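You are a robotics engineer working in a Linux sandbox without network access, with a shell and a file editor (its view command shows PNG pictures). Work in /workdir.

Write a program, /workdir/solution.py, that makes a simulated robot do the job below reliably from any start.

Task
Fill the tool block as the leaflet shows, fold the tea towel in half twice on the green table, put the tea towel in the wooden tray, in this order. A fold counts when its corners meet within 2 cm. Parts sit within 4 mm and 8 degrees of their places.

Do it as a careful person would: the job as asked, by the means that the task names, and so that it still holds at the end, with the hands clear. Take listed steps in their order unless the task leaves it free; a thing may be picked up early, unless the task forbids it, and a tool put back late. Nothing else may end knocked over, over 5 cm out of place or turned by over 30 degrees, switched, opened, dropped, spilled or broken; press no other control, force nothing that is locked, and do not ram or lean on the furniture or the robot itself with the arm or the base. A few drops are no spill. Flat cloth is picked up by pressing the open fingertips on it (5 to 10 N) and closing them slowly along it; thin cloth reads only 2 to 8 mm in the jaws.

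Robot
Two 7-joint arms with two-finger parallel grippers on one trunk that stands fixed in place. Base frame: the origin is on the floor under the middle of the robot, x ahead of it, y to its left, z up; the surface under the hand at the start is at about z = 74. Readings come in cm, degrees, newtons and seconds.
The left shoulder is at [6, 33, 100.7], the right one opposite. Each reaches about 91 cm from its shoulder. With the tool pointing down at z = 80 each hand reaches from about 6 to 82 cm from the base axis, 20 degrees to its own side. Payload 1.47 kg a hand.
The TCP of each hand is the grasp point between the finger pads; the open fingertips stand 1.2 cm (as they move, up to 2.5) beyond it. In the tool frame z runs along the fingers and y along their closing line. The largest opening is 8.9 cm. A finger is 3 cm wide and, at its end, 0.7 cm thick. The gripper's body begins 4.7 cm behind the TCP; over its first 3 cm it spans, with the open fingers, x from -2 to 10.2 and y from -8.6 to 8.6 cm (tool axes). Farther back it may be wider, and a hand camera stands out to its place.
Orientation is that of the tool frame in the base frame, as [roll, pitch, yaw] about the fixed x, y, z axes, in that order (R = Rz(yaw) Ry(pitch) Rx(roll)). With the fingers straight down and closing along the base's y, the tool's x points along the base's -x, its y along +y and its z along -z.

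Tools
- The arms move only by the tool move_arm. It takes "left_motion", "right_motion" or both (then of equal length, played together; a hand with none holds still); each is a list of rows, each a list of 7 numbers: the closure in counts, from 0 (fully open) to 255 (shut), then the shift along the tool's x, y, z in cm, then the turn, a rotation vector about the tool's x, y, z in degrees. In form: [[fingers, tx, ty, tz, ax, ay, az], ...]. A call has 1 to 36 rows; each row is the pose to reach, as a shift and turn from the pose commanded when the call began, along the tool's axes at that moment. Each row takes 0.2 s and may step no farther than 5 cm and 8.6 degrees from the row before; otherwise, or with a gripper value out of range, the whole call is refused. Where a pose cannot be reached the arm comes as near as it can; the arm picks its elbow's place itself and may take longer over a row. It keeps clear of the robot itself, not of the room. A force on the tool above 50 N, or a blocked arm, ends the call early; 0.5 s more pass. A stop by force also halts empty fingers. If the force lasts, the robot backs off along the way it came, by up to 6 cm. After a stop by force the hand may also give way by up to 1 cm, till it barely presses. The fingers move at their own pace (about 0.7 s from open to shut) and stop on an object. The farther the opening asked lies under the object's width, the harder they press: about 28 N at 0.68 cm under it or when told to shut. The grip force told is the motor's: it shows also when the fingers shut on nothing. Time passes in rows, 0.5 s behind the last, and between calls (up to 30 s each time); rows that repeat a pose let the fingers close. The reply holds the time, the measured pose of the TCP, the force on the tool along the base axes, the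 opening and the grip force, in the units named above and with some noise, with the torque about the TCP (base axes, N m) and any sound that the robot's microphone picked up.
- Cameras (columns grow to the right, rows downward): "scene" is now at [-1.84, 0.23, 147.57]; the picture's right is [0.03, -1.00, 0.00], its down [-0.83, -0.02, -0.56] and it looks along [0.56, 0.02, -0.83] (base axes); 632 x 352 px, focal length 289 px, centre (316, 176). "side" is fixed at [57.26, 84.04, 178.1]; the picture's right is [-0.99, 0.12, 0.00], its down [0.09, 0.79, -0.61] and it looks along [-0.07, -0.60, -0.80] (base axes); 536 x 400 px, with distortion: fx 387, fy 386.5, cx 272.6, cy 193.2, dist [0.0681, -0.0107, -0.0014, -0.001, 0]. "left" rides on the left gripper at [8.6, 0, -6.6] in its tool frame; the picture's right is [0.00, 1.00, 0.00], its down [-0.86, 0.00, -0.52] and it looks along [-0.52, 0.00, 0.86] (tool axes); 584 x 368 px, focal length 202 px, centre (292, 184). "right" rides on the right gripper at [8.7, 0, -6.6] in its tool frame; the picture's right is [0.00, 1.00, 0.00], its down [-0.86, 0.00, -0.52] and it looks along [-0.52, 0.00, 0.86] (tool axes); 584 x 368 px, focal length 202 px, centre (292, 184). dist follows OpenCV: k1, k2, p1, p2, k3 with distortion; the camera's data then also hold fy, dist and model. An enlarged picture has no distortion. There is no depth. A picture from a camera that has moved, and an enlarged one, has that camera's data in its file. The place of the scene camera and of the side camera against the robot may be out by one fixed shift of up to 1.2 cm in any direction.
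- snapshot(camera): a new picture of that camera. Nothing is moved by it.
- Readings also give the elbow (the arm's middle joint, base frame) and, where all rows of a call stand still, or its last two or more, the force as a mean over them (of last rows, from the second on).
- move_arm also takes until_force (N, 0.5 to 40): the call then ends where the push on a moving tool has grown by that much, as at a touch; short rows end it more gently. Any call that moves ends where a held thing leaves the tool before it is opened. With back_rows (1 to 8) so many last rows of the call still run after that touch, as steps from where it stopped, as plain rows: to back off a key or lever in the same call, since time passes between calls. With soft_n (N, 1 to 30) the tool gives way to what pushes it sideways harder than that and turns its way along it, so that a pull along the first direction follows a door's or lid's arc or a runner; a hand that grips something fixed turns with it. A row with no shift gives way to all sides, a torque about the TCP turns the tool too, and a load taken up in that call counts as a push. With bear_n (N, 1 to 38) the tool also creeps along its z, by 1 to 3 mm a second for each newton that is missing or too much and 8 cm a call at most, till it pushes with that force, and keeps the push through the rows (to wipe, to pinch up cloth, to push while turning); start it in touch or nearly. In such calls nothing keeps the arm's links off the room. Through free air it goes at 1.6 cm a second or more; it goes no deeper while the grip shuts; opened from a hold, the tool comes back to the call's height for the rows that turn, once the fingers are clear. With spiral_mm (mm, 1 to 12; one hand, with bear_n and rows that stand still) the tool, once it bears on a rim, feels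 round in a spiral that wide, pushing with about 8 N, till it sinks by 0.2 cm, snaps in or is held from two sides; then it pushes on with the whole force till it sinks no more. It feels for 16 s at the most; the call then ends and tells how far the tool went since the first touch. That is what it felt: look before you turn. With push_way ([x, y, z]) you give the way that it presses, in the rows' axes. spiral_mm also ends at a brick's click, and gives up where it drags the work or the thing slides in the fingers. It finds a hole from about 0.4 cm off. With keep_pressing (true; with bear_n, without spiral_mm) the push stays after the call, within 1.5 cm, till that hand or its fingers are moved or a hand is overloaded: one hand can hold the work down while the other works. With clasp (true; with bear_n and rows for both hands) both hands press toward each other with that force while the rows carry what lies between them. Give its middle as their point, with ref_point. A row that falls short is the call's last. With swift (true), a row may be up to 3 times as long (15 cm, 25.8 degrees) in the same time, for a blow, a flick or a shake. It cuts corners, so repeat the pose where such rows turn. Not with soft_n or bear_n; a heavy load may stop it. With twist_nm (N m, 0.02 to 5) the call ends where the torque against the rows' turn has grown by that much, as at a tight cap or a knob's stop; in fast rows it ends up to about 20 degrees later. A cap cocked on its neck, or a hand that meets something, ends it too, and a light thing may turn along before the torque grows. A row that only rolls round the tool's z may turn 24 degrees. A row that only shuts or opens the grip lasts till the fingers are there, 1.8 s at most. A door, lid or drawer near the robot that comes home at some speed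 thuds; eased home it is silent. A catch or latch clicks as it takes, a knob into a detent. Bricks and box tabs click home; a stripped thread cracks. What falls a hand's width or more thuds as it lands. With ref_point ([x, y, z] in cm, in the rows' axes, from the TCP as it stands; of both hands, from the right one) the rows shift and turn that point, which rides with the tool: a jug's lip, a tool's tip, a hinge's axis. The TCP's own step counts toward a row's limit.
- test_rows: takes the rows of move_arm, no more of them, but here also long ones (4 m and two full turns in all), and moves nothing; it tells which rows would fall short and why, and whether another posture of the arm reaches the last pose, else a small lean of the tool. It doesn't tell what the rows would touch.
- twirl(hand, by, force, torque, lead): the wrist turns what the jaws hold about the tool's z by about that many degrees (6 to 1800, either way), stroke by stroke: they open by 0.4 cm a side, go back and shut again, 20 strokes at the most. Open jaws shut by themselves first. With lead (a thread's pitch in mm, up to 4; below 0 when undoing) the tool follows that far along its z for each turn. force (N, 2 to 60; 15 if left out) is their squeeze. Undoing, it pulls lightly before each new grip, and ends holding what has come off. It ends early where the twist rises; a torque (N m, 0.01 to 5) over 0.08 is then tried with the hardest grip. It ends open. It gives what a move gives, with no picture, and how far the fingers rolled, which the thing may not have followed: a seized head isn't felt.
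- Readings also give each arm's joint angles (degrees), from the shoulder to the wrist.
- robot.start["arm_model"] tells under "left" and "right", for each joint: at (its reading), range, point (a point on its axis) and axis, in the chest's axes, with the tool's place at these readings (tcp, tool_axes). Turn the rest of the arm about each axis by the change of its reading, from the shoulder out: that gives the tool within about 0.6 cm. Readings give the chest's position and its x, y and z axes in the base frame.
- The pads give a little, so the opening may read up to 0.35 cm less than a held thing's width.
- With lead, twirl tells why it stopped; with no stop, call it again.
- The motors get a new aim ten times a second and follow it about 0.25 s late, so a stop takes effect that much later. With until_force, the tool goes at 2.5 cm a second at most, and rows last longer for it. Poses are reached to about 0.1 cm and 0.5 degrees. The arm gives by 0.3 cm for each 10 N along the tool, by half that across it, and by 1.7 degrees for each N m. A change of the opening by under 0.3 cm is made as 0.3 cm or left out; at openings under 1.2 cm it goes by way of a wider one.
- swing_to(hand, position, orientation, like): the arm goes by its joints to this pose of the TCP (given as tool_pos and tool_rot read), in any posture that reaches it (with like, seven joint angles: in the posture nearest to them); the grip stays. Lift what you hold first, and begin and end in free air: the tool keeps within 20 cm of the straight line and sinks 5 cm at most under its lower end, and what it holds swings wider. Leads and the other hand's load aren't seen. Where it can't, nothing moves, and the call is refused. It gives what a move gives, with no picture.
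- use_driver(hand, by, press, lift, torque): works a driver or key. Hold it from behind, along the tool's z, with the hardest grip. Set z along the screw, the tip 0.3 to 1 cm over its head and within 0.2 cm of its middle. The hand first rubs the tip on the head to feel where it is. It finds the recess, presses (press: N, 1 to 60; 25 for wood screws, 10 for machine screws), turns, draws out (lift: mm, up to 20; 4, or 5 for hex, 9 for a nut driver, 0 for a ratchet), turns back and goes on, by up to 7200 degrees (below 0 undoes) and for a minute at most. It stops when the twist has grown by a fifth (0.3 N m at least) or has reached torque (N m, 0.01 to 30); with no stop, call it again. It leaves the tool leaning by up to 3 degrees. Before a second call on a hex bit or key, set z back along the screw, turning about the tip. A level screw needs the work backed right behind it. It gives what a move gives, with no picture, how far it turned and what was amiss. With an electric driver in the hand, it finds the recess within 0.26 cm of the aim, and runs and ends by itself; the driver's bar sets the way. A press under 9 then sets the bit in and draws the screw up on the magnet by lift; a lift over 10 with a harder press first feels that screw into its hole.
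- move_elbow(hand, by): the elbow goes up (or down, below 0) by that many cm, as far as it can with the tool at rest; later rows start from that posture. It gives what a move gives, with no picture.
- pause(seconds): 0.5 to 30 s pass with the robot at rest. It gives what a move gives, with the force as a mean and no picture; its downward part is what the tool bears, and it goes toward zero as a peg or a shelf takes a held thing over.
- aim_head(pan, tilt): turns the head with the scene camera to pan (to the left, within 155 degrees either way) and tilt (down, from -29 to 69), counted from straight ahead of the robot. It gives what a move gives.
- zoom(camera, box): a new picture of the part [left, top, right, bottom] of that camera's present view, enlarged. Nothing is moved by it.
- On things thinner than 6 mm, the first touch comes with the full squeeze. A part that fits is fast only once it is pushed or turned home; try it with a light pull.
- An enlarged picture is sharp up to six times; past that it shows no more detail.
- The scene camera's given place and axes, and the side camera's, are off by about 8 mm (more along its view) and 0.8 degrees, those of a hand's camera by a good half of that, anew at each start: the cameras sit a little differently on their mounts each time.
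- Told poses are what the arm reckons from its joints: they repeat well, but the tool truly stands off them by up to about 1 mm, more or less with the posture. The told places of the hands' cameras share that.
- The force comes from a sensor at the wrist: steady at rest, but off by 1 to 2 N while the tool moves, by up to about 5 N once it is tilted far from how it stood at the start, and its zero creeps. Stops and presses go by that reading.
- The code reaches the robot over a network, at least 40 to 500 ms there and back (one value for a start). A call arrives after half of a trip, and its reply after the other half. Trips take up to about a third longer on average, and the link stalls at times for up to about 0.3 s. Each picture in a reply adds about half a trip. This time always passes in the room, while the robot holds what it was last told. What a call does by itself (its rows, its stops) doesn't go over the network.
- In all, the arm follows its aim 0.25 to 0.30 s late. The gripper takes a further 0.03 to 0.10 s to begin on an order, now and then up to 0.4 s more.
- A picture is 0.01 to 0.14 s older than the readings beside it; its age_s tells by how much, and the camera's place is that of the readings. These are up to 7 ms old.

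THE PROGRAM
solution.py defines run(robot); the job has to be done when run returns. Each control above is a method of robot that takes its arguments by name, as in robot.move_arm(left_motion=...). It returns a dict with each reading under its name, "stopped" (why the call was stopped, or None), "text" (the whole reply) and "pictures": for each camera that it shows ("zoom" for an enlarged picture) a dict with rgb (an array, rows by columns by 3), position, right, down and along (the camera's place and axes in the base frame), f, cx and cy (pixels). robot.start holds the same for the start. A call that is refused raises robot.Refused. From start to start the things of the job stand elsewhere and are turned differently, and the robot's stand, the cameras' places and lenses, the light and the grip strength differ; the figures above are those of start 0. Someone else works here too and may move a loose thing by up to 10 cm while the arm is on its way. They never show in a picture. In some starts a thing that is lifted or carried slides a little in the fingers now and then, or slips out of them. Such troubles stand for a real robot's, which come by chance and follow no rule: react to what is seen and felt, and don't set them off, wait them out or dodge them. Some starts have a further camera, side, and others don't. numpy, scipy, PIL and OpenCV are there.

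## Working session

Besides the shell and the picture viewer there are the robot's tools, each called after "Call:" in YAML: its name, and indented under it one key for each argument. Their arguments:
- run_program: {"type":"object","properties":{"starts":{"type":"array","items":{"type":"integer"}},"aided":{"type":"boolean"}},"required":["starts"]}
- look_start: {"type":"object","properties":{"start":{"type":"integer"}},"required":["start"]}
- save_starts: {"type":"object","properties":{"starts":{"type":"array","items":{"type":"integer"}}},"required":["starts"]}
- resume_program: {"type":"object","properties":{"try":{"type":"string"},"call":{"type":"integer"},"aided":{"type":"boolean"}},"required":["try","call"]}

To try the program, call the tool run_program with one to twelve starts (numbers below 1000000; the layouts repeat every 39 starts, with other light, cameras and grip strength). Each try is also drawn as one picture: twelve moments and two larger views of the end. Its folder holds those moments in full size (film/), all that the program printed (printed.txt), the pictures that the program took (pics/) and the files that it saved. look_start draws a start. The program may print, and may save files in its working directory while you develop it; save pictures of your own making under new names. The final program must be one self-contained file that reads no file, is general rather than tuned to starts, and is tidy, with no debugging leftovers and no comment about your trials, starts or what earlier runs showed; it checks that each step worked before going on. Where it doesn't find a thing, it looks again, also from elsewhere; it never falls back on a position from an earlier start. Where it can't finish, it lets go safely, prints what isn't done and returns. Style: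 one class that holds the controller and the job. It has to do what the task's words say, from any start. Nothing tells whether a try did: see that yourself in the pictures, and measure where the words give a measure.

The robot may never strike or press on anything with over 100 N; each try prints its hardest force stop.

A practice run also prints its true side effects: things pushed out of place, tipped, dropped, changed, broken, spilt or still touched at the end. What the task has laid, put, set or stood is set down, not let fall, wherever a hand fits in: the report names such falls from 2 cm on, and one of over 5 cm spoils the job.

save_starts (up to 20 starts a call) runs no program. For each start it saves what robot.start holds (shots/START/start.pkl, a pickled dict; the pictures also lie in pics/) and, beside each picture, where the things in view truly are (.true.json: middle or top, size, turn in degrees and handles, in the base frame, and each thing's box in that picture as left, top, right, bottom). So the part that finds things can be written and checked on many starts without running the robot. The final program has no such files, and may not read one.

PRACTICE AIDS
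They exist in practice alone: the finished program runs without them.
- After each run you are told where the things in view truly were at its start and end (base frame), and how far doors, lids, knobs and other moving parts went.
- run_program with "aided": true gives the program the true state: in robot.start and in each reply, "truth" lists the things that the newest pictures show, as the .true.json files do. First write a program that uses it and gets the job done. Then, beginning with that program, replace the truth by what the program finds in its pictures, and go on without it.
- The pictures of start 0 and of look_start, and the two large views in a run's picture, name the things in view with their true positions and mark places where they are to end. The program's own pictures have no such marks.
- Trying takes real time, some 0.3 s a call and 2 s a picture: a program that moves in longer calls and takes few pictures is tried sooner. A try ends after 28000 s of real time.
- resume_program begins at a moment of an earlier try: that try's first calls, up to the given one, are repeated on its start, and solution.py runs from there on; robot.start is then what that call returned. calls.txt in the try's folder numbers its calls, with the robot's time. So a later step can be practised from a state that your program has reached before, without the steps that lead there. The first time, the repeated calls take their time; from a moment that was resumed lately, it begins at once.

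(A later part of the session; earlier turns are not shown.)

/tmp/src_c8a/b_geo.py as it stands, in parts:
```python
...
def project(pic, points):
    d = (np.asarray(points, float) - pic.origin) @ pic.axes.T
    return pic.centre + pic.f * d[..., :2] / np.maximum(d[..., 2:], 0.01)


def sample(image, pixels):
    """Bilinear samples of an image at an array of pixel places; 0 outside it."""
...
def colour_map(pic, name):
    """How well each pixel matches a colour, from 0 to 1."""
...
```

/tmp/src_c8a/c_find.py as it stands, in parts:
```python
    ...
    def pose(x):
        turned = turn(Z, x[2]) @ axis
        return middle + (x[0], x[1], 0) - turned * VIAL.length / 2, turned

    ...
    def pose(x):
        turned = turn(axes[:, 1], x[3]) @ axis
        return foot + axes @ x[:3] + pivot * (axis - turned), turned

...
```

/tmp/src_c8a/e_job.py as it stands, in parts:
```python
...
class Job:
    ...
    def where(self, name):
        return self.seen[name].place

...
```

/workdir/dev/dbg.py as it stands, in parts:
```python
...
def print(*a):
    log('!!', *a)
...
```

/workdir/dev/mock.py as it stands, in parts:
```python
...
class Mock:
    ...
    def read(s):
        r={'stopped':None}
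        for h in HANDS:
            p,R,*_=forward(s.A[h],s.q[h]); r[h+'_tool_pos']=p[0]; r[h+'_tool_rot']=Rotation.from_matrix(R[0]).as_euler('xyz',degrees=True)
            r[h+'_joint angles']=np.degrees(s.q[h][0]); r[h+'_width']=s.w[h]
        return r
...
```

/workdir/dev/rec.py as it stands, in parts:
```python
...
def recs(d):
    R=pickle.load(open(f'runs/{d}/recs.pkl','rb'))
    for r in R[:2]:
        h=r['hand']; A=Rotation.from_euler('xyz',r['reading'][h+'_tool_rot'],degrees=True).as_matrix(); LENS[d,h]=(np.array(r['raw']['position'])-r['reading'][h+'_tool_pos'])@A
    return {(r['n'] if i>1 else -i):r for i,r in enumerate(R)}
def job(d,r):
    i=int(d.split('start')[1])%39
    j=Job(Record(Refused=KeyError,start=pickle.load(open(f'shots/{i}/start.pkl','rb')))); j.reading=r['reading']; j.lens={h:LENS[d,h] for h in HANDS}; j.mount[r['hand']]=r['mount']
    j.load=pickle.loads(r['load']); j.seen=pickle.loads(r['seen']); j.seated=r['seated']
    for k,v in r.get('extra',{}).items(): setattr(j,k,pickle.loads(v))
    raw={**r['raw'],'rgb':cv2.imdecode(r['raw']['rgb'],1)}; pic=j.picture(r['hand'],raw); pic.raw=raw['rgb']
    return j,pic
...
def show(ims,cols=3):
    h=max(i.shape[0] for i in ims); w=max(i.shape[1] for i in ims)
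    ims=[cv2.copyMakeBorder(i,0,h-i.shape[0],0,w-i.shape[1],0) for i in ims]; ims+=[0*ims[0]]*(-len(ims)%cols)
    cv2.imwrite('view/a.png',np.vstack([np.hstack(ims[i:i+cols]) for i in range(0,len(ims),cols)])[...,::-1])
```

```bash
cd /workdir && cat dev/rec.py && cat dev/ed.py && cat src/c_find.py | sed -n 1,393p
```

```text
import sys,pickle
sys.path.insert(0,'/workdir/dev'); from build import source
exec(source())
np.set_printoptions(precision=2,suppress=True,linewidth=200)
LEN = dict(red=15.2, blue=14.2, yellow=14.2, purple=14.8, pink=15.0)
TNAME = {c: ('little ' + n if c in TOOLS else n) for c, n in NAMES.items()}
LENS={}
def recs(d):
    R=pickle.load(open(f'runs/{d}/recs.pkl','rb'))
    for r in R[:2]:
        h=r['hand']; A=Rotation.from_euler('xyz',r['reading'][h+'_tool_rot'],degrees=True).as_matrix(); LENS[d,h]=(np.array(r['raw']['position'])-r['reading'][h+'_tool_pos'])@A
    return {(r['n'] if i>1 else -i):r for i,r in enumerate(R)}
def job(d,r):
    i=int(d.split('start')[1])%39
    j=Job(Record(Refused=KeyError,start=pickle.load(open(f'shots/{i}/start.pkl','rb')))); j.reading=r['reading']; j.lens={h:LENS[d,h] for h in HANDS}; j.mount[r['hand']]=r['mount']
    j.load=pickle.loads(r['load']); j.seen=pickle.loads(r['seen']); j.seated=r['seated']
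    for k,v in r.get('extra',{}).items(): setattr(j,k,pickle.loads(v))
    raw={**r['raw'],'rgb':cv2.imdecode(r['raw']['rgb'],1)}; pic=j.picture(r['hand'],raw); pic.raw=raw['rgb']
    return j,pic
def true_part(r,c):
    t=r['truth'][TNAME[c]]
    if t['tilt']>45:
        u=turn(Z,t['yaw']-90)@X; return t['centre']-u*LEN.get(c,6)/2+Z*.05*(c in TOOLS),u
    return t['centre']-Z*LEN.get(c,6)/2,Z
def crop(pic,centre,half,k,marks=()):
    u,v=np.round(centre).astype(int); M=np.array([[k,0,k*(half-u)],[0,k,k*(half-v)]],float)
    im=cv2.warpAffine(pic.raw,M,(2*half*k,2*half*k),flags=cv2.INTER_CUBIC)
    for pts,col in marks:
        for p in project(pic,pts): cv2.circle(im,tuple(np.round((M@[*p,1])*16).astype(int)),16,col,-1,cv2.LINE_AA,4)
    return im
def show(ims,cols=3):
    h=max(i.shape[0] for i in ims); w=max(i.shape[1] for i in ims)
    ims=[cv2.copyMakeBorder(i,0,h-i.shape[0],0,w-i.shape[1],0) for i in ims]; ims+=[0*ims[0]]*(-len(ims)%cols)
    cv2.imwrite('view/a.png',np.vstack([np.hstack(ims[i:i+cols]) for i in range(0,len(ims),cols)])[...,::-1])
def sub(f, a, b):
    s=open(f).read(); assert s.count(a)==1,(f,s.count(a),a[:60]); open(f,'w').write(s.replace(a,b))
def between(f, a, b, new):
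    s=open(f).read(); i=s.index(a); j=s.index(b,i); open(f,'w').write(s[:i]+new+s[j:])
A,B,C,D,E,G,M='src/a_head.py','src/b_geo.py','src/c_find.py','src/d_arm.py','src/e_job.py','dev/dbg.py','dev/mock.py'


# ------------------------------------------------------------------------------- finding things

def find_table(pic):
    """The table's near edge (x) and right edge (y); None for one that the picture doesn't show."""
    free = top_view(pic, pic.free, 0.0) > 0.99
    green = ndimage.binary_opening((top_view(pic, colour_map(pic, "green"), 0.0) > 0.5) & free, iterations=2)
    edges = []
    for axis, places in ((1, GRID[:, 0, 0]), (0, GRID[0, :, 1])):
        count, seen = green.sum(axis=axis), free.sum(axis=axis)
        first = int(np.argmax(count * CELL > 12))
        beyond = np.take(free, max(first - 8, 0), axis=1 - axis) & np.take(green, first + 2, axis=1 - axis, mode="clip")
        edges.append(places[first] - CELL / 2 if first > 8 and beyond.sum() * CELL > 8 else None)
    return edges


def match_rim(pic, colour, inner, outer, pose, stages):
    """The pose near the given one at which a thing's inner points show its colour and the outer ones don't.

    Each point is given in one or more versions, of which the least like counts. Each stage of the
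    search has a reach and a step in x, y and yaw, and a blur. Gives the pose and its score.
    """
    best = 0
    for reach, step, blur in stages:
        soft = cv2.GaussianBlur(colour_map(pic, colour), (0, 0), blur * pic.f / 50)
        xs, ys, yaws = (m + np.arange(-r, r + 0.01, s) for m, r, s in zip(pose, reach, step))
        spots, best = np.array(list(product(xs, ys, [0.0])))[:, None, None], -1
        for yaw in yaws:
            a, b = (project(pic, place((0, 0, yaw), own) + spots) for own in (inner, outer))
            seen = np.minimum(sample(pic.free, a), sample(pic.free, b)).min(axis=1) > 0.99
            score = ((sample(soft, a).min(axis=1) - sample(soft, b).min(axis=1)) * seen).mean(axis=1)
            if score.max() > best:
                best, pose = score.max(), np.r_[spots[score.argmax(), 0, 0, :2], yaw]
    return pose, best


def leaflet_points():
    depth, width, height = LEAFLET_SIZE
    return np.array([(x * depth / 2, y * width / 2, (1 - abs(x)) * height) for x in (-1, 0, 1) for y in (-1, 1)])


def find_leaflet(pic, near_edge):
    """The pose of the leaflet, which stands like a roof, by the rim of its front."""
    depth, width, height = LEAFLET_SIZE

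    def front(y, up):
        return -depth / 2 * (1 - up / height), y, up

    across, ups = np.linspace(-20, 20, 13), np.linspace(1.5, 11, 6)
    inner = [front(y, 0.5) for y in across] + [front(s * 20.6, z) for s in (-1, 1) for z in ups]
    outer = [(-depth / 2 - 0.7, y, 0) for y in across] + [front(s * 21.6, z) for s in (-1, 1) for z in ups]
    stages = ((22, 34, 30), (1.2, 1.5, 4), 0.8), ((1.6, 2.4, 5), (0.2, 0.3, 0.7), 0.2)
    pose, score = match_rim(pic, "paper", [inner], [outer], (near_edge + 54, 22, 0), stages)
    face = project(pic, place(pose, [front(y, z) for y in across for z in (2, 5, 8, 11)]))
    seen = sample(pic.free, face) > 0.99
    if seen.sum() < 15 or sample(colour_map(pic, "green"), face)[seen].mean() > 0.15:
        return None, 0
    return (pose, score) if score > 0.3 else (None, 0)


def search_block(pic, allowed):
    """The rough pose of the block anywhere in the picture, by its rings."""
    wood = top_view(pic, colour_map(pic, "wood") * pic.free, BLOCK_SIZE[2])
    cells = np.argwhere(cv2.blur(wood, (28, 28))[::2, ::2] > 0.22) * 2
    cells = cells[allowed(GRID[tuple(cells.T)])]
    if not len(cells):
        return None
    responses = {}
    for colour in (*TOOLS, "white"):
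        radius = np.hypot(*np.mgrid[-12:13, -12:13]) * CELL - (KIND[colour].ring - 0.25)
        ring, round_it = abs(radius) < 0.3, abs(radius - 0.85) < 0.3
        view = top_view(pic, colour_map(pic, colour) * pic.free, BLOCK_SIZE[2])
        response = cv2.filter2D(view, -1, ring / ring.sum() - round_it / round_it.sum())
        responses[colour] = ndimage.maximum_filter(np.clip(response, 0, 0.5), 3)
    best, pose = 0.9, None
    for yaw in range(0, 360, 3):
        score = 0
        for colour, response in responses.items():
            spots = cells + (turn(Z, yaw) @ HOLES[colour])[:2] / CELL
            score = score + sample(response, spots[:, ::-1])
        if score.max() > best:
            best, pose = score.max(), np.r_[GRID[tuple(cells[score.argmax()])], yaw]
    return pose


def fit_block(pic, pose, reaches=(0.6, 0.3, 0.12, 0.06)):
    """The block's pose and its height error from its rings; None where too few of them fit."""
    angles = np.arange(0, 360, 10)
    own = np.concatenate([arc_outline(HOLES[c], np.eye(3), KIND[c].ring, angles) for c in KIND], axis=1)
    other = 0.5 * (1 - colour_map(pic, "wood")) * (1 - colour_map(pic, "green"))
    maps = [np.maximum(colour_map(pic, colour), other) for colour in KIND]

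    def model(x):
        outline = own @ turn(Z, x[2]).T
        outline[0] += (x[0], x[1], TABLE + x[3])
        return outline

    def inside(pixels):
        return np.concatenate([sample(m, p) for m, p in zip(maps, np.split(pixels, len(maps)))])

    x, found = fit_outline(pic, model, np.r_[pose[:3], 0], (0.5, 0.5, 3, 0.15), reaches, inside)
    shown = sample(pic.free, project(pic, model(x)[0])) > 0.99
    rings = found.reshape(len(KIND), -1).sum(axis=1)
    bands = []
    for colour in (*TOOLS, "white"):
        pixels = project(pic, place(x, arc_outline(HOLES[colour], np.eye(3), KIND[colour].ring - 0.2, angles)[0]))
        pixels = pixels[sample(pic.free, pixels) > 0.99]
        if len(pixels) > 7:
            bands.append(sample(colour_map(pic, colour), pixels).mean() > 0.2)
    good = (rings >= 12).sum() >= 3 and found.sum() > 0.3 * shown.sum() and sum(bands) >= min(2, len(bands) / 2)
    return x if good else None


def search_tray(pic, block):
    """The rough pose of the tray, if the picture shows all of it."""
    wood = top_view(pic, colour_map(pic, "wood") * pic.free, TRAY_SIZE[2] / 2) > 0.5
    if block is not None:
        wood &= ~within_footprint(block, BLOCK_SIZE, GRID, 2.0)
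    for points in blobs(ndimage.binary_opening(ndimage.binary_closing(wood, iterations=2), iterations=5), 350):
        pose, length, width = bounding_box(points)
        if -1 < length - TRAY_SIZE[0] < 4 and -1 < width - TRAY_SIZE[1] < 4:
            return pose
    return None


def fit_tray(pic, pose, reach):
    """The tray's pose within reach of the given one, from what shows of its rim, and its score."""
    corners = box_corners(TRAY_SIZE)[[0, 4, 6, 2]]
    inner, outer = ([outline_of(corners, grow)[1::2] + up * Z for up in (0, TRAY_SIZE[2])] for grow in (-0.5, 0.5))
    stages = ((reach, reach, 2 * reach), (1, 1, 4), 1.5), ((1, 1, 4), (0.2, 0.2, 1), 1.0)
    return match_rim(pic, "wood", inner, outer, pose, stages)


def towel_points(pic, allowed, height=0.1):
    """The cells of GRID that the towel covers, known by its pale ground and red stripes."""
    stripes = top_view(pic, colour_map(pic, "stripe") * pic.free, height)
    cloth = (top_view(pic, colour_map(pic, "paper") * pic.free, height) + stripes > 0.5) & allowed(GRID)
    cloth = ndimage.binary_opening(ndimage.binary_fill_holes(ndimage.binary_closing(cloth)), iterations=7)
    for points in blobs(cloth, 150):
        cells = tuple(np.round((points - GRID[0, 0]) / CELL).astype(int).T)
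        if 0.06 < stripes[cells].mean() < 0.7:
            return points
    return None


def find_towel(pic, allowed):
    """The pose of the open towel, and how far what is seen of it falls short of its size."""
    points = towel_points(pic, allowed)
    if points is None:
        return None, 0
    pose, *size = bounding_box(points)
    return pose, 1 + abs(size - TOWEL_SIZE).sum()


def towel_corners(pic, allowed, height):
    """The corners of the towel's outline (near right, far right, far left, near left), if all of it shows."""
    points = towel_points(pic, allowed, height)
    if points is None:
        return None
    pose = bounding_box(points)[0]
    pose[2] = wrap(pose[2], 90)
    own = (points - pose[:2]) @ turn(Z, pose[2])[:2, :2]
    half, corners = abs(own).max(axis=0), []
    for signs in ((-1, -1), (1, -1), (1, 1), (-1, 1)):
        out = own * signs
        corner = half
        for _ in range(3):
            beside = [abs(out[:, 1 - k] - corner[1 - k] + 2.2) < 0.6 for k in range(2)]
            if not all(map(np.any, beside)):
                return None
            corner = np.array([out[beside[k], k].max() for k in range(2)])
        corners.append(np.r_[corner * signs, 0])
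    corners = place(pose, corners)
    return corners if (sample(pic.free, project(pic, outline_of(corners, 0.8))) > 0.99).mean() > 0.93 else None


def outline_of(corners, grow):
    """Points along the sides of a level quadrangle that is grown by so much."""
    grown = corners + grow * sum(unit(corners - np.roll(corners, k, axis=0)) for k in (-1, 1))
    return np.concatenate([np.linspace(a, b, 20, endpoint=False) for a, b in zip(grown, np.roll(grown, -1, axis=0))])


def towel_lies_at(pic, corners, tolerance):
    """Whether the picture shows no bare table within these corners of the towel."""
    inner = project(pic, outline_of(corners, -tolerance))
    shown = sample(pic.free, inner) > 0.99
    return (sample(colour_map(pic, "green"), inner)[shown] > 0.5).sum() <= 0.12 * shown.sum()


def folds_of(corners, tolerance):
    """How often a towel with this outline is folded; None if its corners don't meet."""
    sides = np.linalg.norm(corners - np.roll(corners, -1, axis=0), axis=1)
    misses = abs(np.roll(sides, int(sides[0] < sides[1])) - np.tile(FOLDED_SIZES, 2)).max(axis=1)
    return int(misses.argmin()) if misses.min() < tolerance else None


def find_tool(pic, colour, allowed):
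    """A lying tool as (foot, axis), from its handle and the stem that leaves it."""
    match = colour_map(pic, colour)
    mask = ndimage.binary_closing(top_view(pic, match * pic.free, TOOL.radius) > 0.4, iterations=2)
    for points in blobs(ndimage.binary_opening(mask), 6.0)[:6]:
        pose, length, width = bounding_box(points)
        if not (6.8 < length < 11.5 and 0.9 < width < 3.4 and allowed(pose[:2])):
            continue

        def handle(x):
            axis = turn(Z, x[2]) @ X
            return np.array([x[0], x[1], TABLE + TOOL.radius]) - axis * TOOL.handle / 2, axis

        def model(x):
            return cylinder_outline(pic.origin, *handle(x), TOOL.outline, TOOL.handle, np.linspace(0.5, 8, 16))

        x, found = fit_outline(pic, model, pose, (0.5, 0.5, 5), (0.6, 0.25, 0.1), lambda p: sample(match, p))
        if found[:32].mean() < 0.5 or found[32:].mean() < 0.15:
            continue
        stems = []
        for yaw in (x[2], x[2] + 180):
            foot, axis = handle(np.r_[x[:2], yaw])
            line = foot + np.linspace(9.3, 11.2, 8)[:, None] * axis
            middle, left, right = (sample(pic.log, project(pic, line + k * np.cross(Z, axis))) for k in (0, -0.55, 0.55))
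            contrast = np.minimum(np.linalg.norm(middle - left, axis=1), np.linalg.norm(middle - right, axis=1))
            head = project(pic, foot + np.linspace(12, 13.6, 5)[:, None] * axis)
            shown = sample(pic.free, project(pic, line)) > 0.99
            stems.append(np.median(contrast * shown) * (1.2 - sample(colour_map(pic, "green"), head).mean()))
        if max(stems) > 0.06 and max(stems) > 2 * min(stems):
            return handle(np.r_[x[:2], x[2] + 180 * np.argmax(stems)])
    return None


def standing_vials(pic, match, ground, middles):
    """How well a standing vial fits with its cap over each of the middles: scores, feet and axes."""
    away = unit((middles - pic.origin) * (1, 1, 0))
    frames = np.stack([away, np.cross(Z, away), np.tile(Z, (len(away), 1))], axis=1)

    def mean(image, own):
        return sample(image, project(pic, middles[:, None] + np.array(own, float) @ frames)).mean(axis=1)

    top = [(0, 0, 6), (1, 0, 6), (-1, 0, 6), (0, 1, 6), (0, -1, 6), (-1.35, 0, 5.4)]
    rim = [(2.0, 0, 6), (1.4, 1.4, 6), (1.4, -1.4, 6), (0, 2, 6), (0, -2, 6)]
    body = [(-1.3, y, z) for y in (-0.4, 0.4) for z in (0.8, 2, 3.2)]
    around = [(0, y, z) for y in (-2.2, 2.2) for z in (0.3, 3, 5.5)] + [(-2.4, y, 0) for y in (-1, 0, 1)]
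    scores = (mean(match, top) * (1 - 0.7 * mean(match, rim)) * (1 - 0.8 * mean(colour_map(pic, "green"), body))
              * np.minimum(1, 0.1 + 1.5 * mean(ground, around)) * (1 - 0.7 * mean(match, around)))
    return scores, middles, frames[:, 2]


def facing(pic, middles, axes):
    """For lying vials, the rows: along the axis away from the camera, across it, and toward the camera."""
    axes = axes * np.sign(((middles - pic.origin) * axes).sum(axis=-1, keepdims=True) + 1e-9)
    across = unit(np.cross(axes, middles - pic.origin))
    return np.stack([axes, across, np.cross(axes, across)], axis=-2)


def lying_vials(pic, match, ground, middles):
    """The same for a vial that lies over each of the middles, whichever way it points."""
    axes = np.tile([turn(Z, yaw) @ X for yaw in range(0, 180, 15)], (len(middles), 1))
    middles = np.repeat(middles + VIAL.radius * Z, 12, axis=0)
    frames = facing(pic, middles, axes)

    def mean(image, own):
        return sample(image, project(pic, middles[:, None] + np.array(own, float) @ frames)).mean(axis=1)

    body = [(x * s, y, z * s) for s in (-1, 1) for x, y, z in ((0.5, 0, 0), (2.4, -1.1, 0), (2.4, 1.1, 0), (2.3, 0, 1), (2.7, 0, 1.2))]
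    around = [(x * s, y, z * s) for s in (-1, 1) for x, y, z in ((0, 2 * s, 0), (2.4, -1.65, 0), (2.4, 1.65, 0), (3.2, 0, 1.4), (3.6, 0, 1.4))]
    table = colour_map(pic, "green")
    scores = (np.sqrt(mean(match, body)) * (1 - mean(table, body)) * (1 - mean(match, around))
              * np.minimum(1, 0.1 + 1.2 * mean(ground, around)))
    return scores, middles - axes * VIAL.length / 2, axes


def vial_surface(pic, foot, axis, places, spread):
    """The pixels of bands round a lying vial, at these places along it, on its upper side toward the camera."""
    up = unit(facing(pic, foot, axis)[2] + 0.5 * Z)
    ring = np.array([turn(axis, angle) @ up for angle in np.linspace(-spread, spread, 9)])
    return project(pic, foot + VIAL.filling * ring + np.multiply.outer(places, axis)[:, None])


def neck_contrast(pic, foot, axis):
    """How plainly the empty glass shows between a lying vial's filling and its cap."""
    filling, neck, cap = sample(pic.log, vial_surface(pic, foot, axis, (3.0, 4.3, 5.4), 65))
    return np.percentile(np.minimum(*(np.linalg.norm(neck - other, axis=1) for other in (filling, cap))), 65)


def vial_colour(pic, foot, axis):
    """The colour of a vial, from the part of it that faces upward; None if it is no vial's."""
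    if axis[2] > 0.7:
        pixels = project(pic, foot + list(product((-0.7, 0, 0.7), (-0.7, 0, 0.7), [VIAL.length])))
    else:
        pixels = vial_surface(pic, foot, axis, (1, 2, 3, 5.4), 25)
    likeness = {colour: sample(colour_map(pic, colour), pixels).mean() for colour in VIALS}
    return max(likeness, key=likeness.get) if max(likeness.values()) > 0.35 else None


def fit_vial(pic, colour, foot, axis):
    """The vial on the table near this pose: the share of its outline that fits, its foot and its axis."""
    like = np.maximum(colour_map(pic, colour), 0.6 * (1 - colour_map(pic, "green")))
    middle = foot + axis * VIAL.length / 2

    def pose(x):
        turned = turn(Z, x[2]) @ axis
        return middle + (x[0], x[1], 0) - turned * VIAL.length / 2, turned

    x, found = fit_outline(pic, lambda x: part_outline(pic.origin, colour, *pose(x)), np.zeros(3), (0.5, 0.5, 8),
                           (0.55, 0.4, 0.2, 0.1), lambda pixels: sample(like, pixels))
    return np.mean([found[:12].mean(), found[12:27].mean(), found[-15:].mean(), found[-15:].mean()]), *pose(x)


def fit_lying_vial(pic, colour, foot, axis):
    """The same for a lying vial, whose cap is at either end; it counts for less than a standing one."""
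    both = [fit_vial(pic, colour, foot, axis), fit_vial(pic, colour, foot + VIAL.length * axis, -axis)]
    necks = [neck_contrast(pic, *fit[1:]) for fit in both]
    merits = [fit[0] + 0.8 * neck / (sum(necks) + 0.05) for fit, neck in zip(both, necks)]
    share, foot, axis = both[np.argmax(merits)]
    return share - 0.12 if abs(merits[0] - merits[1]) > 0.15 and max(necks) > 0.1 else 0, foot, axis


def find_vials(pic, allowed, ground, fallen):
    """The vials in the picture as {colour: (foot, axis)}; ground tells which pixels are open table."""
    fits = []
    for guess, fit, height in ((standing_vials, fit_vial, VIAL.length), (lying_vials, fit_lying_vial, VIAL.radius))[:1 + fallen]:
        guesses, every = [], 1 + (guess is lying_vials)
        for colour in VIALS:
            match = colour_map(pic, colour) * pic.free
            spots = GRID[::every, ::every][cv2.blur(top_view(pic, match, height), (7, 7))[::every, ::every] > 0.45]
            spots = spots[allowed(spots) & (np.linalg.norm(spots - pic.origin[:2], axis=1) < 3 * (pic.origin[2] - TABLE - 3))]
            if len(spots):
                scores, feet, axes = guess(pic, match, ground, np.c_[spots, np.full(len(spots), TABLE)])
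                for _ in range(2):
                    best = scores.argmax()
                    guesses.append((scores[best], colour, feet[best], axes[best]))
                    scores[np.linalg.norm(feet - feet[best] + 3 * (axes - axes[best]), axis=1) < 2.5] = 0
        tried = []
        for score, colour, foot, axis in sorted(guesses, key=lambda item: -item[0]):
            if score > 0.35 and all(norm(foot + 3 * axis - middle) > 1.5 for middle in tried):
                tried.append(foot + 3 * axis)
                share, foot, axis = fit(pic, colour, foot, axis)
                fits.append(((score + share) * (share > 0.25), foot, axis))
    found = {}
    for merit, foot, axis in sorted(fits, key=lambda item: -item[0]):
        colour, sight = vial_colour(pic, foot, axis), unit(foot + 3 * axis - pic.origin)
        if merit > 1.12 and colour and all(norm(np.cross(f + 3 * a - pic.origin, sight)) > 1.8 for f, a in found.values()):
            found.setdefault(colour, (foot, axis))
    return found


def shows_bare_table(pic, colour, foot, axis):
    """Whether the picture plainly shows the table where the part should be."""
    heights = (2, 4, 6) if KIND[colour] is TOOL else (4.9, 5.4, 5.9)
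    pixels = project(pic, foot + np.outer(heights, axis))
    return sample(colour_map(pic, "green") * pic.free, pixels).min() > 0.7 and norm(foot - pic.origin) < 55


def shows_part(pic, colour, foot, axis):
    """Whether the picture shows the part's colour where its handle or cap should be."""
    heights = np.linspace(4.2, 7.8, 7) if KIND[colour] is TOOL else np.linspace(5.2, 6.2, 5)
    pixels = project(pic, foot + np.outer(heights, axis))
    shown = sample(pic.free, pixels) > 0.99
    return shown.sum() > 1 and sample(colour_map(pic, colour), pixels)[shown].mean() > 0.35


def find_again(pic, colour, foot, axis):
    """A part that is expected close to this pose, as (foot, axis); None if its outline doesn't show there."""
    foot, axis, share = fit_part(pic, colour, foot, axis, np.array([X, Z, Y]), (0.5, 0.01, 0.5, 5))
    plain = vial_colour(pic, foot, axis) == colour if KIND[colour] is VIAL else shows_part(pic, colour, foot, axis)
    return (foot, axis) if share > 0.4 and plain else None


def part_outline(eye, colour, foot, axis):
    if KIND[colour] is TOOL:
        return cylinder_outline(eye, foot, axis, TOOL.outline, TOOL.handle, np.linspace(0.4, 8, 20))
    filling = cylinder_outline(eye, foot + 0.28 * axis, axis, VIAL.filling, 3.6, np.linspace(0.3, 3.3, 6))[:, :-15]
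    cap = cylinder_outline(eye, foot + axis * (VIAL.length - VIAL.cap), axis, VIAL.cap_radius, VIAL.cap, (0.3, 0.6, 0.9), span=85)
    return np.concatenate([filling, cap], axis=1)


def fit_part(pic, colour, foot, axis, axes, spread, reaches=(0.5, 0.25, 0.12, 0.06)):
    """The foot and axis of a part near the given ones, and the share of its outline that fits.

    The part may be shifted along the three axes and turned about the second, by about spread.
    """
    pivot = 6.8 if KIND[colour] is TOOL else 4.2
    match = colour_map(pic, colour)
    if KIND[colour] is VIAL:
        match = np.maximum(match, 0.5 * (1 - colour_map(pic, "green")))

    def pose(x):
        turned = turn(axes[:, 1], x[3]) @ axis
        return foot + axes @ x[:3] + pivot * (axis - turned), turned

    x, found = fit_outline(pic, lambda x: part_outline(pic.origin, colour, *pose(x)), np.zeros(4), spread,
                           reaches, lambda pixels: sample(match, pixels))
    return (*pose(x), found.mean())
```

```bash
cd /workdir && cat src/b_geo.py
```

```text
# ------------------------------------------------------------------------------------- geometry

def unit(v):
    v = np.asarray(v, float)
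    return v / (np.linalg.norm(v, axis=-1, keepdims=True) + 1e-12)


def norm(v):
    return float(np.linalg.norm(v))


def turn(axis, degrees):
    return Rotation.from_rotvec(unit(axis) * np.radians(degrees)).as_matrix()


def turn_between(a, b):
    """The rotation vector (radians, base axes) that takes orientation a to b."""
    return cv2.Rodrigues(b @ a.T)[0].ravel()


def heading(v):
    return float(np.degrees(np.arctan2(v[1], v[0])))


def wrap(angle, period=360):
    return (angle + period / 2) % period - period / 2


def hand_axes(yaw, lean=0.0):
    """Fingers down; at yaw 0 the camera is on the robot's side, and the wrist leans its way."""
    return turn(Z, yaw) @ turn(Y, -lean) @ DOWN


def shifted(pose, shift):
    return pose[0] + shift, pose[1]


def between(a, b, step, degrees, count=None):
    """Poses on the straight way from a (left out) to b."""
    spin = turn_between(a[1], b[1])
    count = count or int(max(norm(b[0] - a[0]) / step, np.degrees(norm(spin)) / degrees)) + 1
    return [(a[0] + (b[0] - a[0]) * t, cv2.Rodrigues(spin * t)[0] @ a[1])
            for t in np.arange(1, count + 1) / count]


def place(pose, own):
    """Points of a thing that stands on the table, from its own frame to the base frame."""
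    return np.asarray(own, float) @ turn(Z, pose[2]).T + [pose[0], pose[1], TABLE]


def within_footprint(pose, size, points, margin=0.0):
    own = (np.asarray(points)[..., :2] - pose[:2]) @ turn(Z, pose[2])[:2, :2]
    return (abs(own) < size[:2] / 2 + margin).all(axis=-1)


def box_corners(size):
    return np.array(list(product((-0.5, 0.5), (-0.5, 0.5), (0, 1)))) * size


def solid(centre, axes, half, margin=0.0, round_=False):
    """An obstacle: a box, or a cylinder about its third axis."""
    return Record(centre=np.asarray(centre, float), axes=axes, half=np.asarray(half, float),
                  margin=margin, round=round_, extent=norm(half) + margin)


def distance_to(body, points):
    own = abs((points - body.centre) @ body.axes)
    if body.round:
        out = np.stack([np.hypot(own[..., 0], own[..., 1]), own[..., 2]], axis=-1) - body.half[1:]
    else:
        out = own - body.half
    return np.linalg.norm(np.maximum(out, 0), axis=-1) + np.minimum(out.max(axis=-1), 0) - body.margin


def frame_along(axis):
    """Axes whose third is the given one and whose first is level."""
    flat = unit(np.cross(axis, Z)) if abs(axis[2]) < 0.99 else unit(np.cross(Y, axis))
    return np.stack([flat, np.cross(axis, flat), axis], axis=1)


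def part_solids(colour, foot, frame, margin=0.0):
    kind, axis = KIND[colour], frame[:, 2]
    if kind is VIAL:
        spans = [(0, kind.length - kind.cap, kind.radius, None), (0, kind.length, kind.cap_radius, None)]
    else:
        head = (1.2, 0.35) if colour in FLAT_HEADS else (0.7, None)
        spans = [(0, kind.handle, kind.radius, None), (kind.handle, 12, 0.4, None), (11.6, kind.length, *head)]
    return [solid(foot + axis * (a + b) / 2, frame, (r, thick or r, (b - a) / 2), margin, thick is None)
            for a, b, r, thick in spans]


def fingertip(width):
    """How far the fingertips stand beyond the TCP at this opening."""
    return np.sqrt(5.5 ** 2 - (np.clip(width, 0, FULL_OPENING) / 2 - 0.85) ** 2) - 3.02


@lru_cache(maxsize=None)
def hand_pieces(width):
    """Points on the hand's convex pieces, in its own frame; the last three are its camera."""
    t, w = fingertip(width), width / 2
    wide, bend = 5.5 + 0.35 * width, t - 7 - 0.11 * width
    finger = [((-1.55, 1.55, w, w + 0.7, t), (-1.6, 1.6, w, w + 0.7, t - 4.3)),
              ((-1.0, 1.0, w + 0.7, w + 1.3, t - 0.9), (-1.0, 1.0, w + 0.7, w + 1.3, t - 4.3)),
              ((-1.5, 1.5, w + 0.5, w + 1.7, t - 3.7), (-1.5, 1.5, w + 0.5, w + 2.0, t - 5.1)),
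              ((-1.5, 1.5, w + 0.5, w + 2.0, t - 5.1), (-1.5, 1.5, 1.3, 2.7, -7.6)),
              ((-0.7, 0.7, w + 0.8, w + 2.0, t - 4.1), (-0.7, 0.7, wide - 1.8, wide, bend)),
              ((-0.7, 0.7, wide - 1.8, wide, bend), (-0.7, 0.7, 3.0, 5.2, -9.0))]
    shapes = [[(x0, x1, side * y0, side * y1, z) for x0, x1, y0, y1, z in piece]
              for side in (-1, 1) for piece in finger]
    shapes += [((-2.4, 2.4, -5.2, 5.2, -4.7), (-3.7, 3.7, -5.0, 5.0, -15.0)),
               ((-3.8, 3.8, -5.3, 5.3, -15.0), (-3.8, 3.8, -5.3, 5.3, -18.0)),
               ((9.0, 10.2, -1.5, 1.5, -6.1), (7.2, 11.2, -1.5, 1.5, -8.0)),
               ((7.2, 11.2, -1.5, 1.5, -8.0), (8.2, 9.4, -1.5, 1.5, -10.1)),
               ((7.6, 9.2, -0.6, 0.6, -8.6), (2.8, 4.4, -0.6, 0.6, -12.3))]
    pieces = []
    for ends in shapes:
        corners = np.array([[[(x, y, e[4]) for x in e[:2]] for y in e[2:4]] for e in ends])
        counts = [int(np.linalg.norm(np.diff(corners, axis=k), axis=-1).max() / 0.9) + 2 for k in range(3)]
        points = ndimage.zoom(corners, [n / 2 for n in counts] + [1], order=1, mode="nearest")
        shell = np.ones(counts, bool)
        shell[1:-1, 1:-1, 1:-1] = False
        pieces.append(points[shell])
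    return pieces


def finger_outline(width):
    """The edges of the fingertips that a hand's camera sees against the background."""
    t, rows = fingertip(width), []
    lines = (((1.0, 0, t), (-1.0, 0, t), (0, -1, 0), 10),
             ((-1.49, 0, t - 0.6), (-1.49, 0, t - 2.8), (0, -1, 0), 10),
             ((1.54, 0.7, t - 1.1), (1.54, 0.7, t - 0.5), (0, 1, 0), 6),
             ((1.54, 0.58, t - 0.1), (1.54, 0.38, t - 0.1), (1, 0, 1), 5))
    for side, (a, b, out, count) in product((-1, 1), lines):
        for point in np.linspace(a, b, count) + Y * width / 2:
            rows.append(np.array([point, unit(np.subtract(b, a)), out]) * (1, side, 1))
    return np.moveaxis(rows, 1, 0)


def arc_outline(centre, frame, radius, angles, bulge=0.0):
    """Points, tangents and outward ways of an arc about the frame's third axis."""
    a = np.radians(angles)[:, None]
    out = np.cos(a) * frame[:, 0] + np.sin(a) * frame[:, 1]
    return np.array([centre + radius * out, np.cross(frame[:, 2], out), out + bulge * frame[:, 2]])


def cylinder_outline(eye, foot, axis, radius, length, sides, ends=(0.0, 0.0), span=70):
    """A cylinder's outline from eye: its sides at the given heights, then both its ends."""
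    height = (eye - foot) @ axis
    toward = eye - foot - height * axis
    frame = np.stack([unit(toward), np.cross(axis, unit(toward)), axis], axis=1)
    graze = np.degrees(np.arccos(min(1.0, radius / max(norm(toward), 1e-6))))
    rim = arc_outline(foot, frame, radius, np.array([-graze, graze]))
    pieces = [np.array([rim[0] + s * axis, [axis, axis], rim[2]]) for s in sides]
    for level, way, chamfer in ((0.0, -1, ends[0]), (length, 1, ends[1])):
        middle = 180 if (height - level) * way > 0 else 0
        angles = middle + np.linspace(-span, span, 15)
        pieces.append(arc_outline(foot + level * axis, frame, radius - chamfer, angles, way))
    return np.concatenate(pieces, axis=1)


# ------------------------------------------------------------------------------------- pictures

def develop(raw, eye, mount, balance=None):
    """A picture taken from eye, with its camera corrected by mount, and its hue, saturation and brightness."""
    axes = np.array([raw["right"], raw["down"], raw["along"]], float)
    pic = Record(origin=eye + mount[:3] @ axes, f=raw["f"], maps={}, views={},
                 axes=Rotation.from_rotvec(mount[3:], degrees=True).as_matrix() @ axes,
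                 centre=np.array([raw["cx"], raw["cy"]]) - 0.5)
    pic.rgb = cv2.GaussianBlur(raw["rgb"].astype(np.float32), (0, 0), 0.6) + 2
    pic.free = np.ones(pic.rgb.shape[:2], np.float32)
    r, g, b = np.moveaxis(pic.rgb, 2, 0)
    green = (g > 1.08 * r) & (g > 1.12 * b) & (r > 0.7 * b) & (g > 35)
    if green.mean() > 0.05 or (balance is None and green.any()):
        balance = np.median(pic.rgb[green], axis=0)
    pic.balance = np.array([90.0, 105.0, 80.0]) if balance is None else balance
    pic.log = np.log(pic.rgb / pic.balance).astype(np.float32)
    chroma = pic.log[..., [0, 2]] - pic.log[..., 1:2] - NEUTRAL
    pic.hue = np.degrees(np.arctan2(chroma[..., 1], chroma[..., 0]))
    pic.saturation = np.linalg.norm(chroma, axis=2)
    level = pic.log.mean(axis=2)
    lit = (green & (level > -0.7)).astype(np.float32)
    total, weight = (cv2.GaussianBlur(m[::8, ::8], (0, 0), min(pic.f / 70, 12)) for m in (level * lit, lit))
    pic.brightness = level - cv2.resize(total / (weight + 0.01), level.shape[::-1])
    return pic


def project(pic, points):
    d = (np.asarray(points, float) - pic.origin) @ pic.axes.T
    return pic.centre + pic.f * d[..., :2] / np.maximum(d[..., 2:], 0.01)


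def sample(image, pixels):
    """Bilinear samples of an image at an array of pixel places; 0 outside it."""
    flat = np.clip(pixels.reshape(-1, 2), -9999, 9999).astype(np.float32)
    count = len(flat)
    flat = np.vstack([flat, np.zeros((1024 - count % 1024, 2), np.float32)]).reshape(-1, 1024, 2)
    out = cv2.remap(image, flat, None, cv2.INTER_LINEAR).reshape((-1,) + image.shape[2:])
    return out[:count].reshape(pixels.shape[:-1] + image.shape[2:])


def colour_map(pic, name):
    """How well each pixel matches a colour, from 0 to 1."""
    def within(value, limits, soft):
        return np.clip(0.5 + np.minimum(value - limits[0], limits[1] - value) / soft, 0, 1)

    if name not in pic.maps:
        hue, spread, saturation, brightness = COLOURS[name]
        match = within(pic.saturation, saturation, 0.08) * within(pic.brightness, brightness, 0.2)
        if hue is not None:
            match *= within(wrap(pic.hue - hue), (-spread, spread), 0.6 * spread)
        pic.maps[name] = match.astype(np.float32)
    return pic.maps[name]


def silhouette(pic, points, grow=0.0):
    """The pixels that a convex body covers, grown by so many cm."""
    mask = np.zeros(pic.free.shape, np.uint8)
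    depth = (points - pic.origin) @ pic.axes[2]
    if (depth > 1.5).sum() > 2:
        pixels = np.clip(project(pic, points[depth > 1.5]), -5000, 5000)
        hull = cv2.convexHull(np.round(pixels).astype(np.int32))
        cv2.fillConvexPoly(mask, hull, 1)
        cv2.polylines(mask, [hull], True, 1, int(min(2 * grow * pic.f / depth[depth > 1.5].mean(), 200)) + 1)
    return mask


def covered(pic, clouds, grow):
    """The same picture, with what convex bodies hide in it marked as not free."""
    free = pic.free.copy()
    for points in clouds:
        free *= 1 - silhouette(pic, points, grow)
    return Record(**{**vars(pic), "free": free})


def top_view(pic, image, height):
    """An image of the picture's size, laid out on GRID as if it all were at one height."""
    if height not in pic.views:
        pic.views[height] = project(pic, np.dstack([GRID, np.full(GRID.shape[:2], TABLE + height)]))
    return sample(image, pic.views[height])


def blobs(mask, least_area):
    """The connected areas of a mask on GRID, largest first, each as its points."""
    count, labels, stats, _ = cv2.connectedComponentsWithStats(mask.astype(np.uint8))
    order = sorted(range(1, count), key=lambda k: -stats[k, 4])
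    return [GRID[labels == k] for k in order if stats[k, 4] * CELL ** 2 >= least_area]


def bounding_box(points):
    """The least rectangle round the points: (x, y, heading of its long side), length, width."""
    (x, y), (a, b), angle = cv2.minAreaRect(points.astype(np.float32))
    return np.array([x, y, angle if a >= b else angle - 90]), max(a, b) + CELL, min(a, b) + CELL


def outline_pixels(pic, outline):
    """Where an outline's points lie in the picture, and the outward normals there."""
    points, tangents, outward = outline
    pixels = project(pic, points)
    along = unit(project(pic, points + 0.01 * tangents) - pixels)
    normal = np.stack([-along[..., 1], along[..., 0]], axis=-1)
    sign = np.sign(((project(pic, points + 0.01 * outward) - pixels) * normal).sum(axis=-1))
    return pixels, normal * sign[..., None]


def fit_outline(pic, model, start, spread, reaches, inside, prior=None):
    """Fits the outline model(x) to the picture's edges, looking less far for them each round.

    inside(pixels) tells how much those pixels look like the thing, and x is expected within
    spread of the prior. Returns x and, for each of the outline's points, whether an edge is there.
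    """
    x, spread = np.array(start, float), np.array(spread, float)
    prior = x.copy() if prior is None else prior
    for reach in reaches:
        outline = model(x)
        pixels, normal = outline_pixels(pic, outline)
        scale = pic.f / np.maximum((outline[0] - pic.origin) @ pic.axes[2], 1)
        half = np.maximum(reach * scale, 2.0)
        steps = np.linspace(-1, 1, int(np.clip(4 * half.max(), 9, 61))) * half[:, None]
        spots = pixels[:, None] + steps[..., None] * normal[:, None]
        side = normal[:, None] * np.clip(pic.f / 500, 0.8, 2.0)
        slope, jump = (np.linalg.norm(sample(image, spots + k * side) - sample(image, spots - k * side), axis=2)
                       for image, k in ((pic.rgb, 1), (pic.log, 2)))
        look = inside(spots - 2.2 * side) * (1 - 0.8 * inside(spots + 2.2 * side))
        free = np.minimum(sample(pic.free, spots + 3 * side), sample(pic.free, spots - 3 * side))
        score = slope * np.sqrt(look) * ((jump > 0.1) & (look > 0.25) & (free > 0.99))
        rows, best = np.arange(len(pixels)), np.clip(score.argmax(axis=1), 1, steps.shape[1] - 2)
        a, b, c = (slope[rows, best + k] for k in (-1, 0, 1))
        offset = np.clip(0.5 * (a - c) / np.minimum(a - 2 * b + c, -1e-6), -1.5, 1.5)
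        edge = pixels + (steps[rows, best] + offset * (steps[:, 1] - steps[:, 0]))[:, None] * normal
        found, noise = score[rows, best] > 0, np.maximum(0.4, 0.12 * half)

        def misses(v):
            return ((project(pic, model(v)[0]) - edge) * normal).sum(axis=1) / noise

        def residuals(step):
            m = misses(x + step * spread)[found]
            return np.r_[np.sign(m) * np.sqrt(np.log1p(m ** 2)), (x - prior) / spread + step]

        x = x + spread * least_squares(residuals, np.zeros(len(x)), max_nfev=12).x
    return x, found & (abs(misses(x)) * noise < np.maximum(2.5 * noise, 0.09 * scale))


def fit_mount(pic, hand_pose, width):
    """How the hand's camera sits off its told place, from the fingers in its picture."""
    own = finger_outline(width)
    outline = own @ hand_pose[1].T
    outline[0] += hand_pose[0]
    dark = np.clip((-0.3 - pic.log.mean(axis=2)) / 0.2, 0, 1) * (pic.saturation < 0.22)

    def model(x):
        spin = pic.axes.T @ Rotation.from_rotvec(x[3:], degrees=True).as_matrix() @ pic.axes
        return (outline[0] - pic.origin - x[:3] @ pic.axes) @ spin.T + pic.origin, outline[1], outline[2]

    shifts = np.array(list(product(*[np.arange(-r, r, 0.12) for r in (1.1, 1.1, 1.7)])))
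    pixels = project(pic, outline[0] - (shifts @ pic.axes)[:, None])
    step = outline_pixels(pic, outline)[1] * pic.f / 80
    score = (sample(dark, pixels - step) - sample(dark, pixels + step)).mean(axis=1)
    x, found = fit_outline(pic, model, np.r_[shifts[score.argmax()], 0, 0, 0], (0.3, 0.3, 0.5, 0.08, 0.08, 0.3),
                           (0.2, 0.1, 0.05), lambda p: sample(dark, p), np.zeros(6))
    return x if score.max() > 0.55 and found.mean() > 0.65 else None
```

```bash
cd /workdir && export OMP_NUM_THREADS=1 OPENBLAS_NUM_THREADS=1 && cat > /tmp/v1.py <<'E'
exec(open('dev/rec.py').read())
d='035_start11707'; R=recs(d); j,pic=job(d,R[232])
def g(m): return np.dstack([(np.clip(m,0,1)*255).astype(np.uint8)]*3)
ims=[pic.raw,g(colour_map(pic,'paper')),g(colour_map(pic,'stripe'))]
print(pic.balance)
for p in [(30,0),(35,0),(40,0),(50,0),(45,10),(45,-10),(60,-10)]:
    px=project(pic,np.array([[*p,74.1]])); print(p,sample(pic.hue.astype(np.float32),px),sample(pic.saturation,px),sample(pic.brightness.astype(np.float32),px), sample(pic.rgb,px))
d='035_start11720'; R=recs(d); print(sorted(R))
for n in (183,184,200,276,283):
    if n in R:
        j,pic=job(d,R[n]); ims.append(pic.raw); print(n,R[n]['hand'],j.pose(R[n]['hand'])[0], j.where('orange'), j.seen['orange'].doubt)
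show(ims,2)
E
python /tmp/v1.py
```

```text
[121.56 147.63 109.14]
(30, 0) [-11.99] [0.15] [0.35] [[208.2  180.6  161.56]]
(35, 0) [-26.76] [0.04] [0.48] [[216.22 209.22 189.23]]
(40, 0) [-35.49] [0.03] [0.51] [[217.95 212.91 192.56]]
(50, 0) [-8.26] [0.64] [-0.19] [[164.57  88.97  74.97]]
(45, 10) [-28.07] [0.05] [0.49] [[227.87 219.59 198.24]]
(45, -10) [-17.32] [0.17] [0.33] [[182.92 156.54 137.18]]
(60, -10) [-129.85] [0.31] [0.01] [[109.22 134.15  97.1 ]]
[-1, 0, 7, 10, 12, 15, 20, 28, 29, 31, 33, 39, 47, 49, 51, 53, 61, 69, 71, 73, 75, 82, 90, 92, 94, 96, 103, 111, 113, 115, 117, 124, 130, 132, 134, 136, 147, 153, 155, 161, 167, 169, 171, 173, 185, 188, 193, 196, 201, 204, 207, 213, 215, 221, 227, 229, 231, 233, 242, 248, 250, 256, 262, 264, 266, 268, 277, 281, 284, 287, 290, 293, 296, 299, 303, 306, 309, 312, 315, 318, 322, 325, 328, 334, 336, 342, 348, 350, 352, 354, 361, 364, 367, 379, 381, 391, 393, 398, 400, 407]
```

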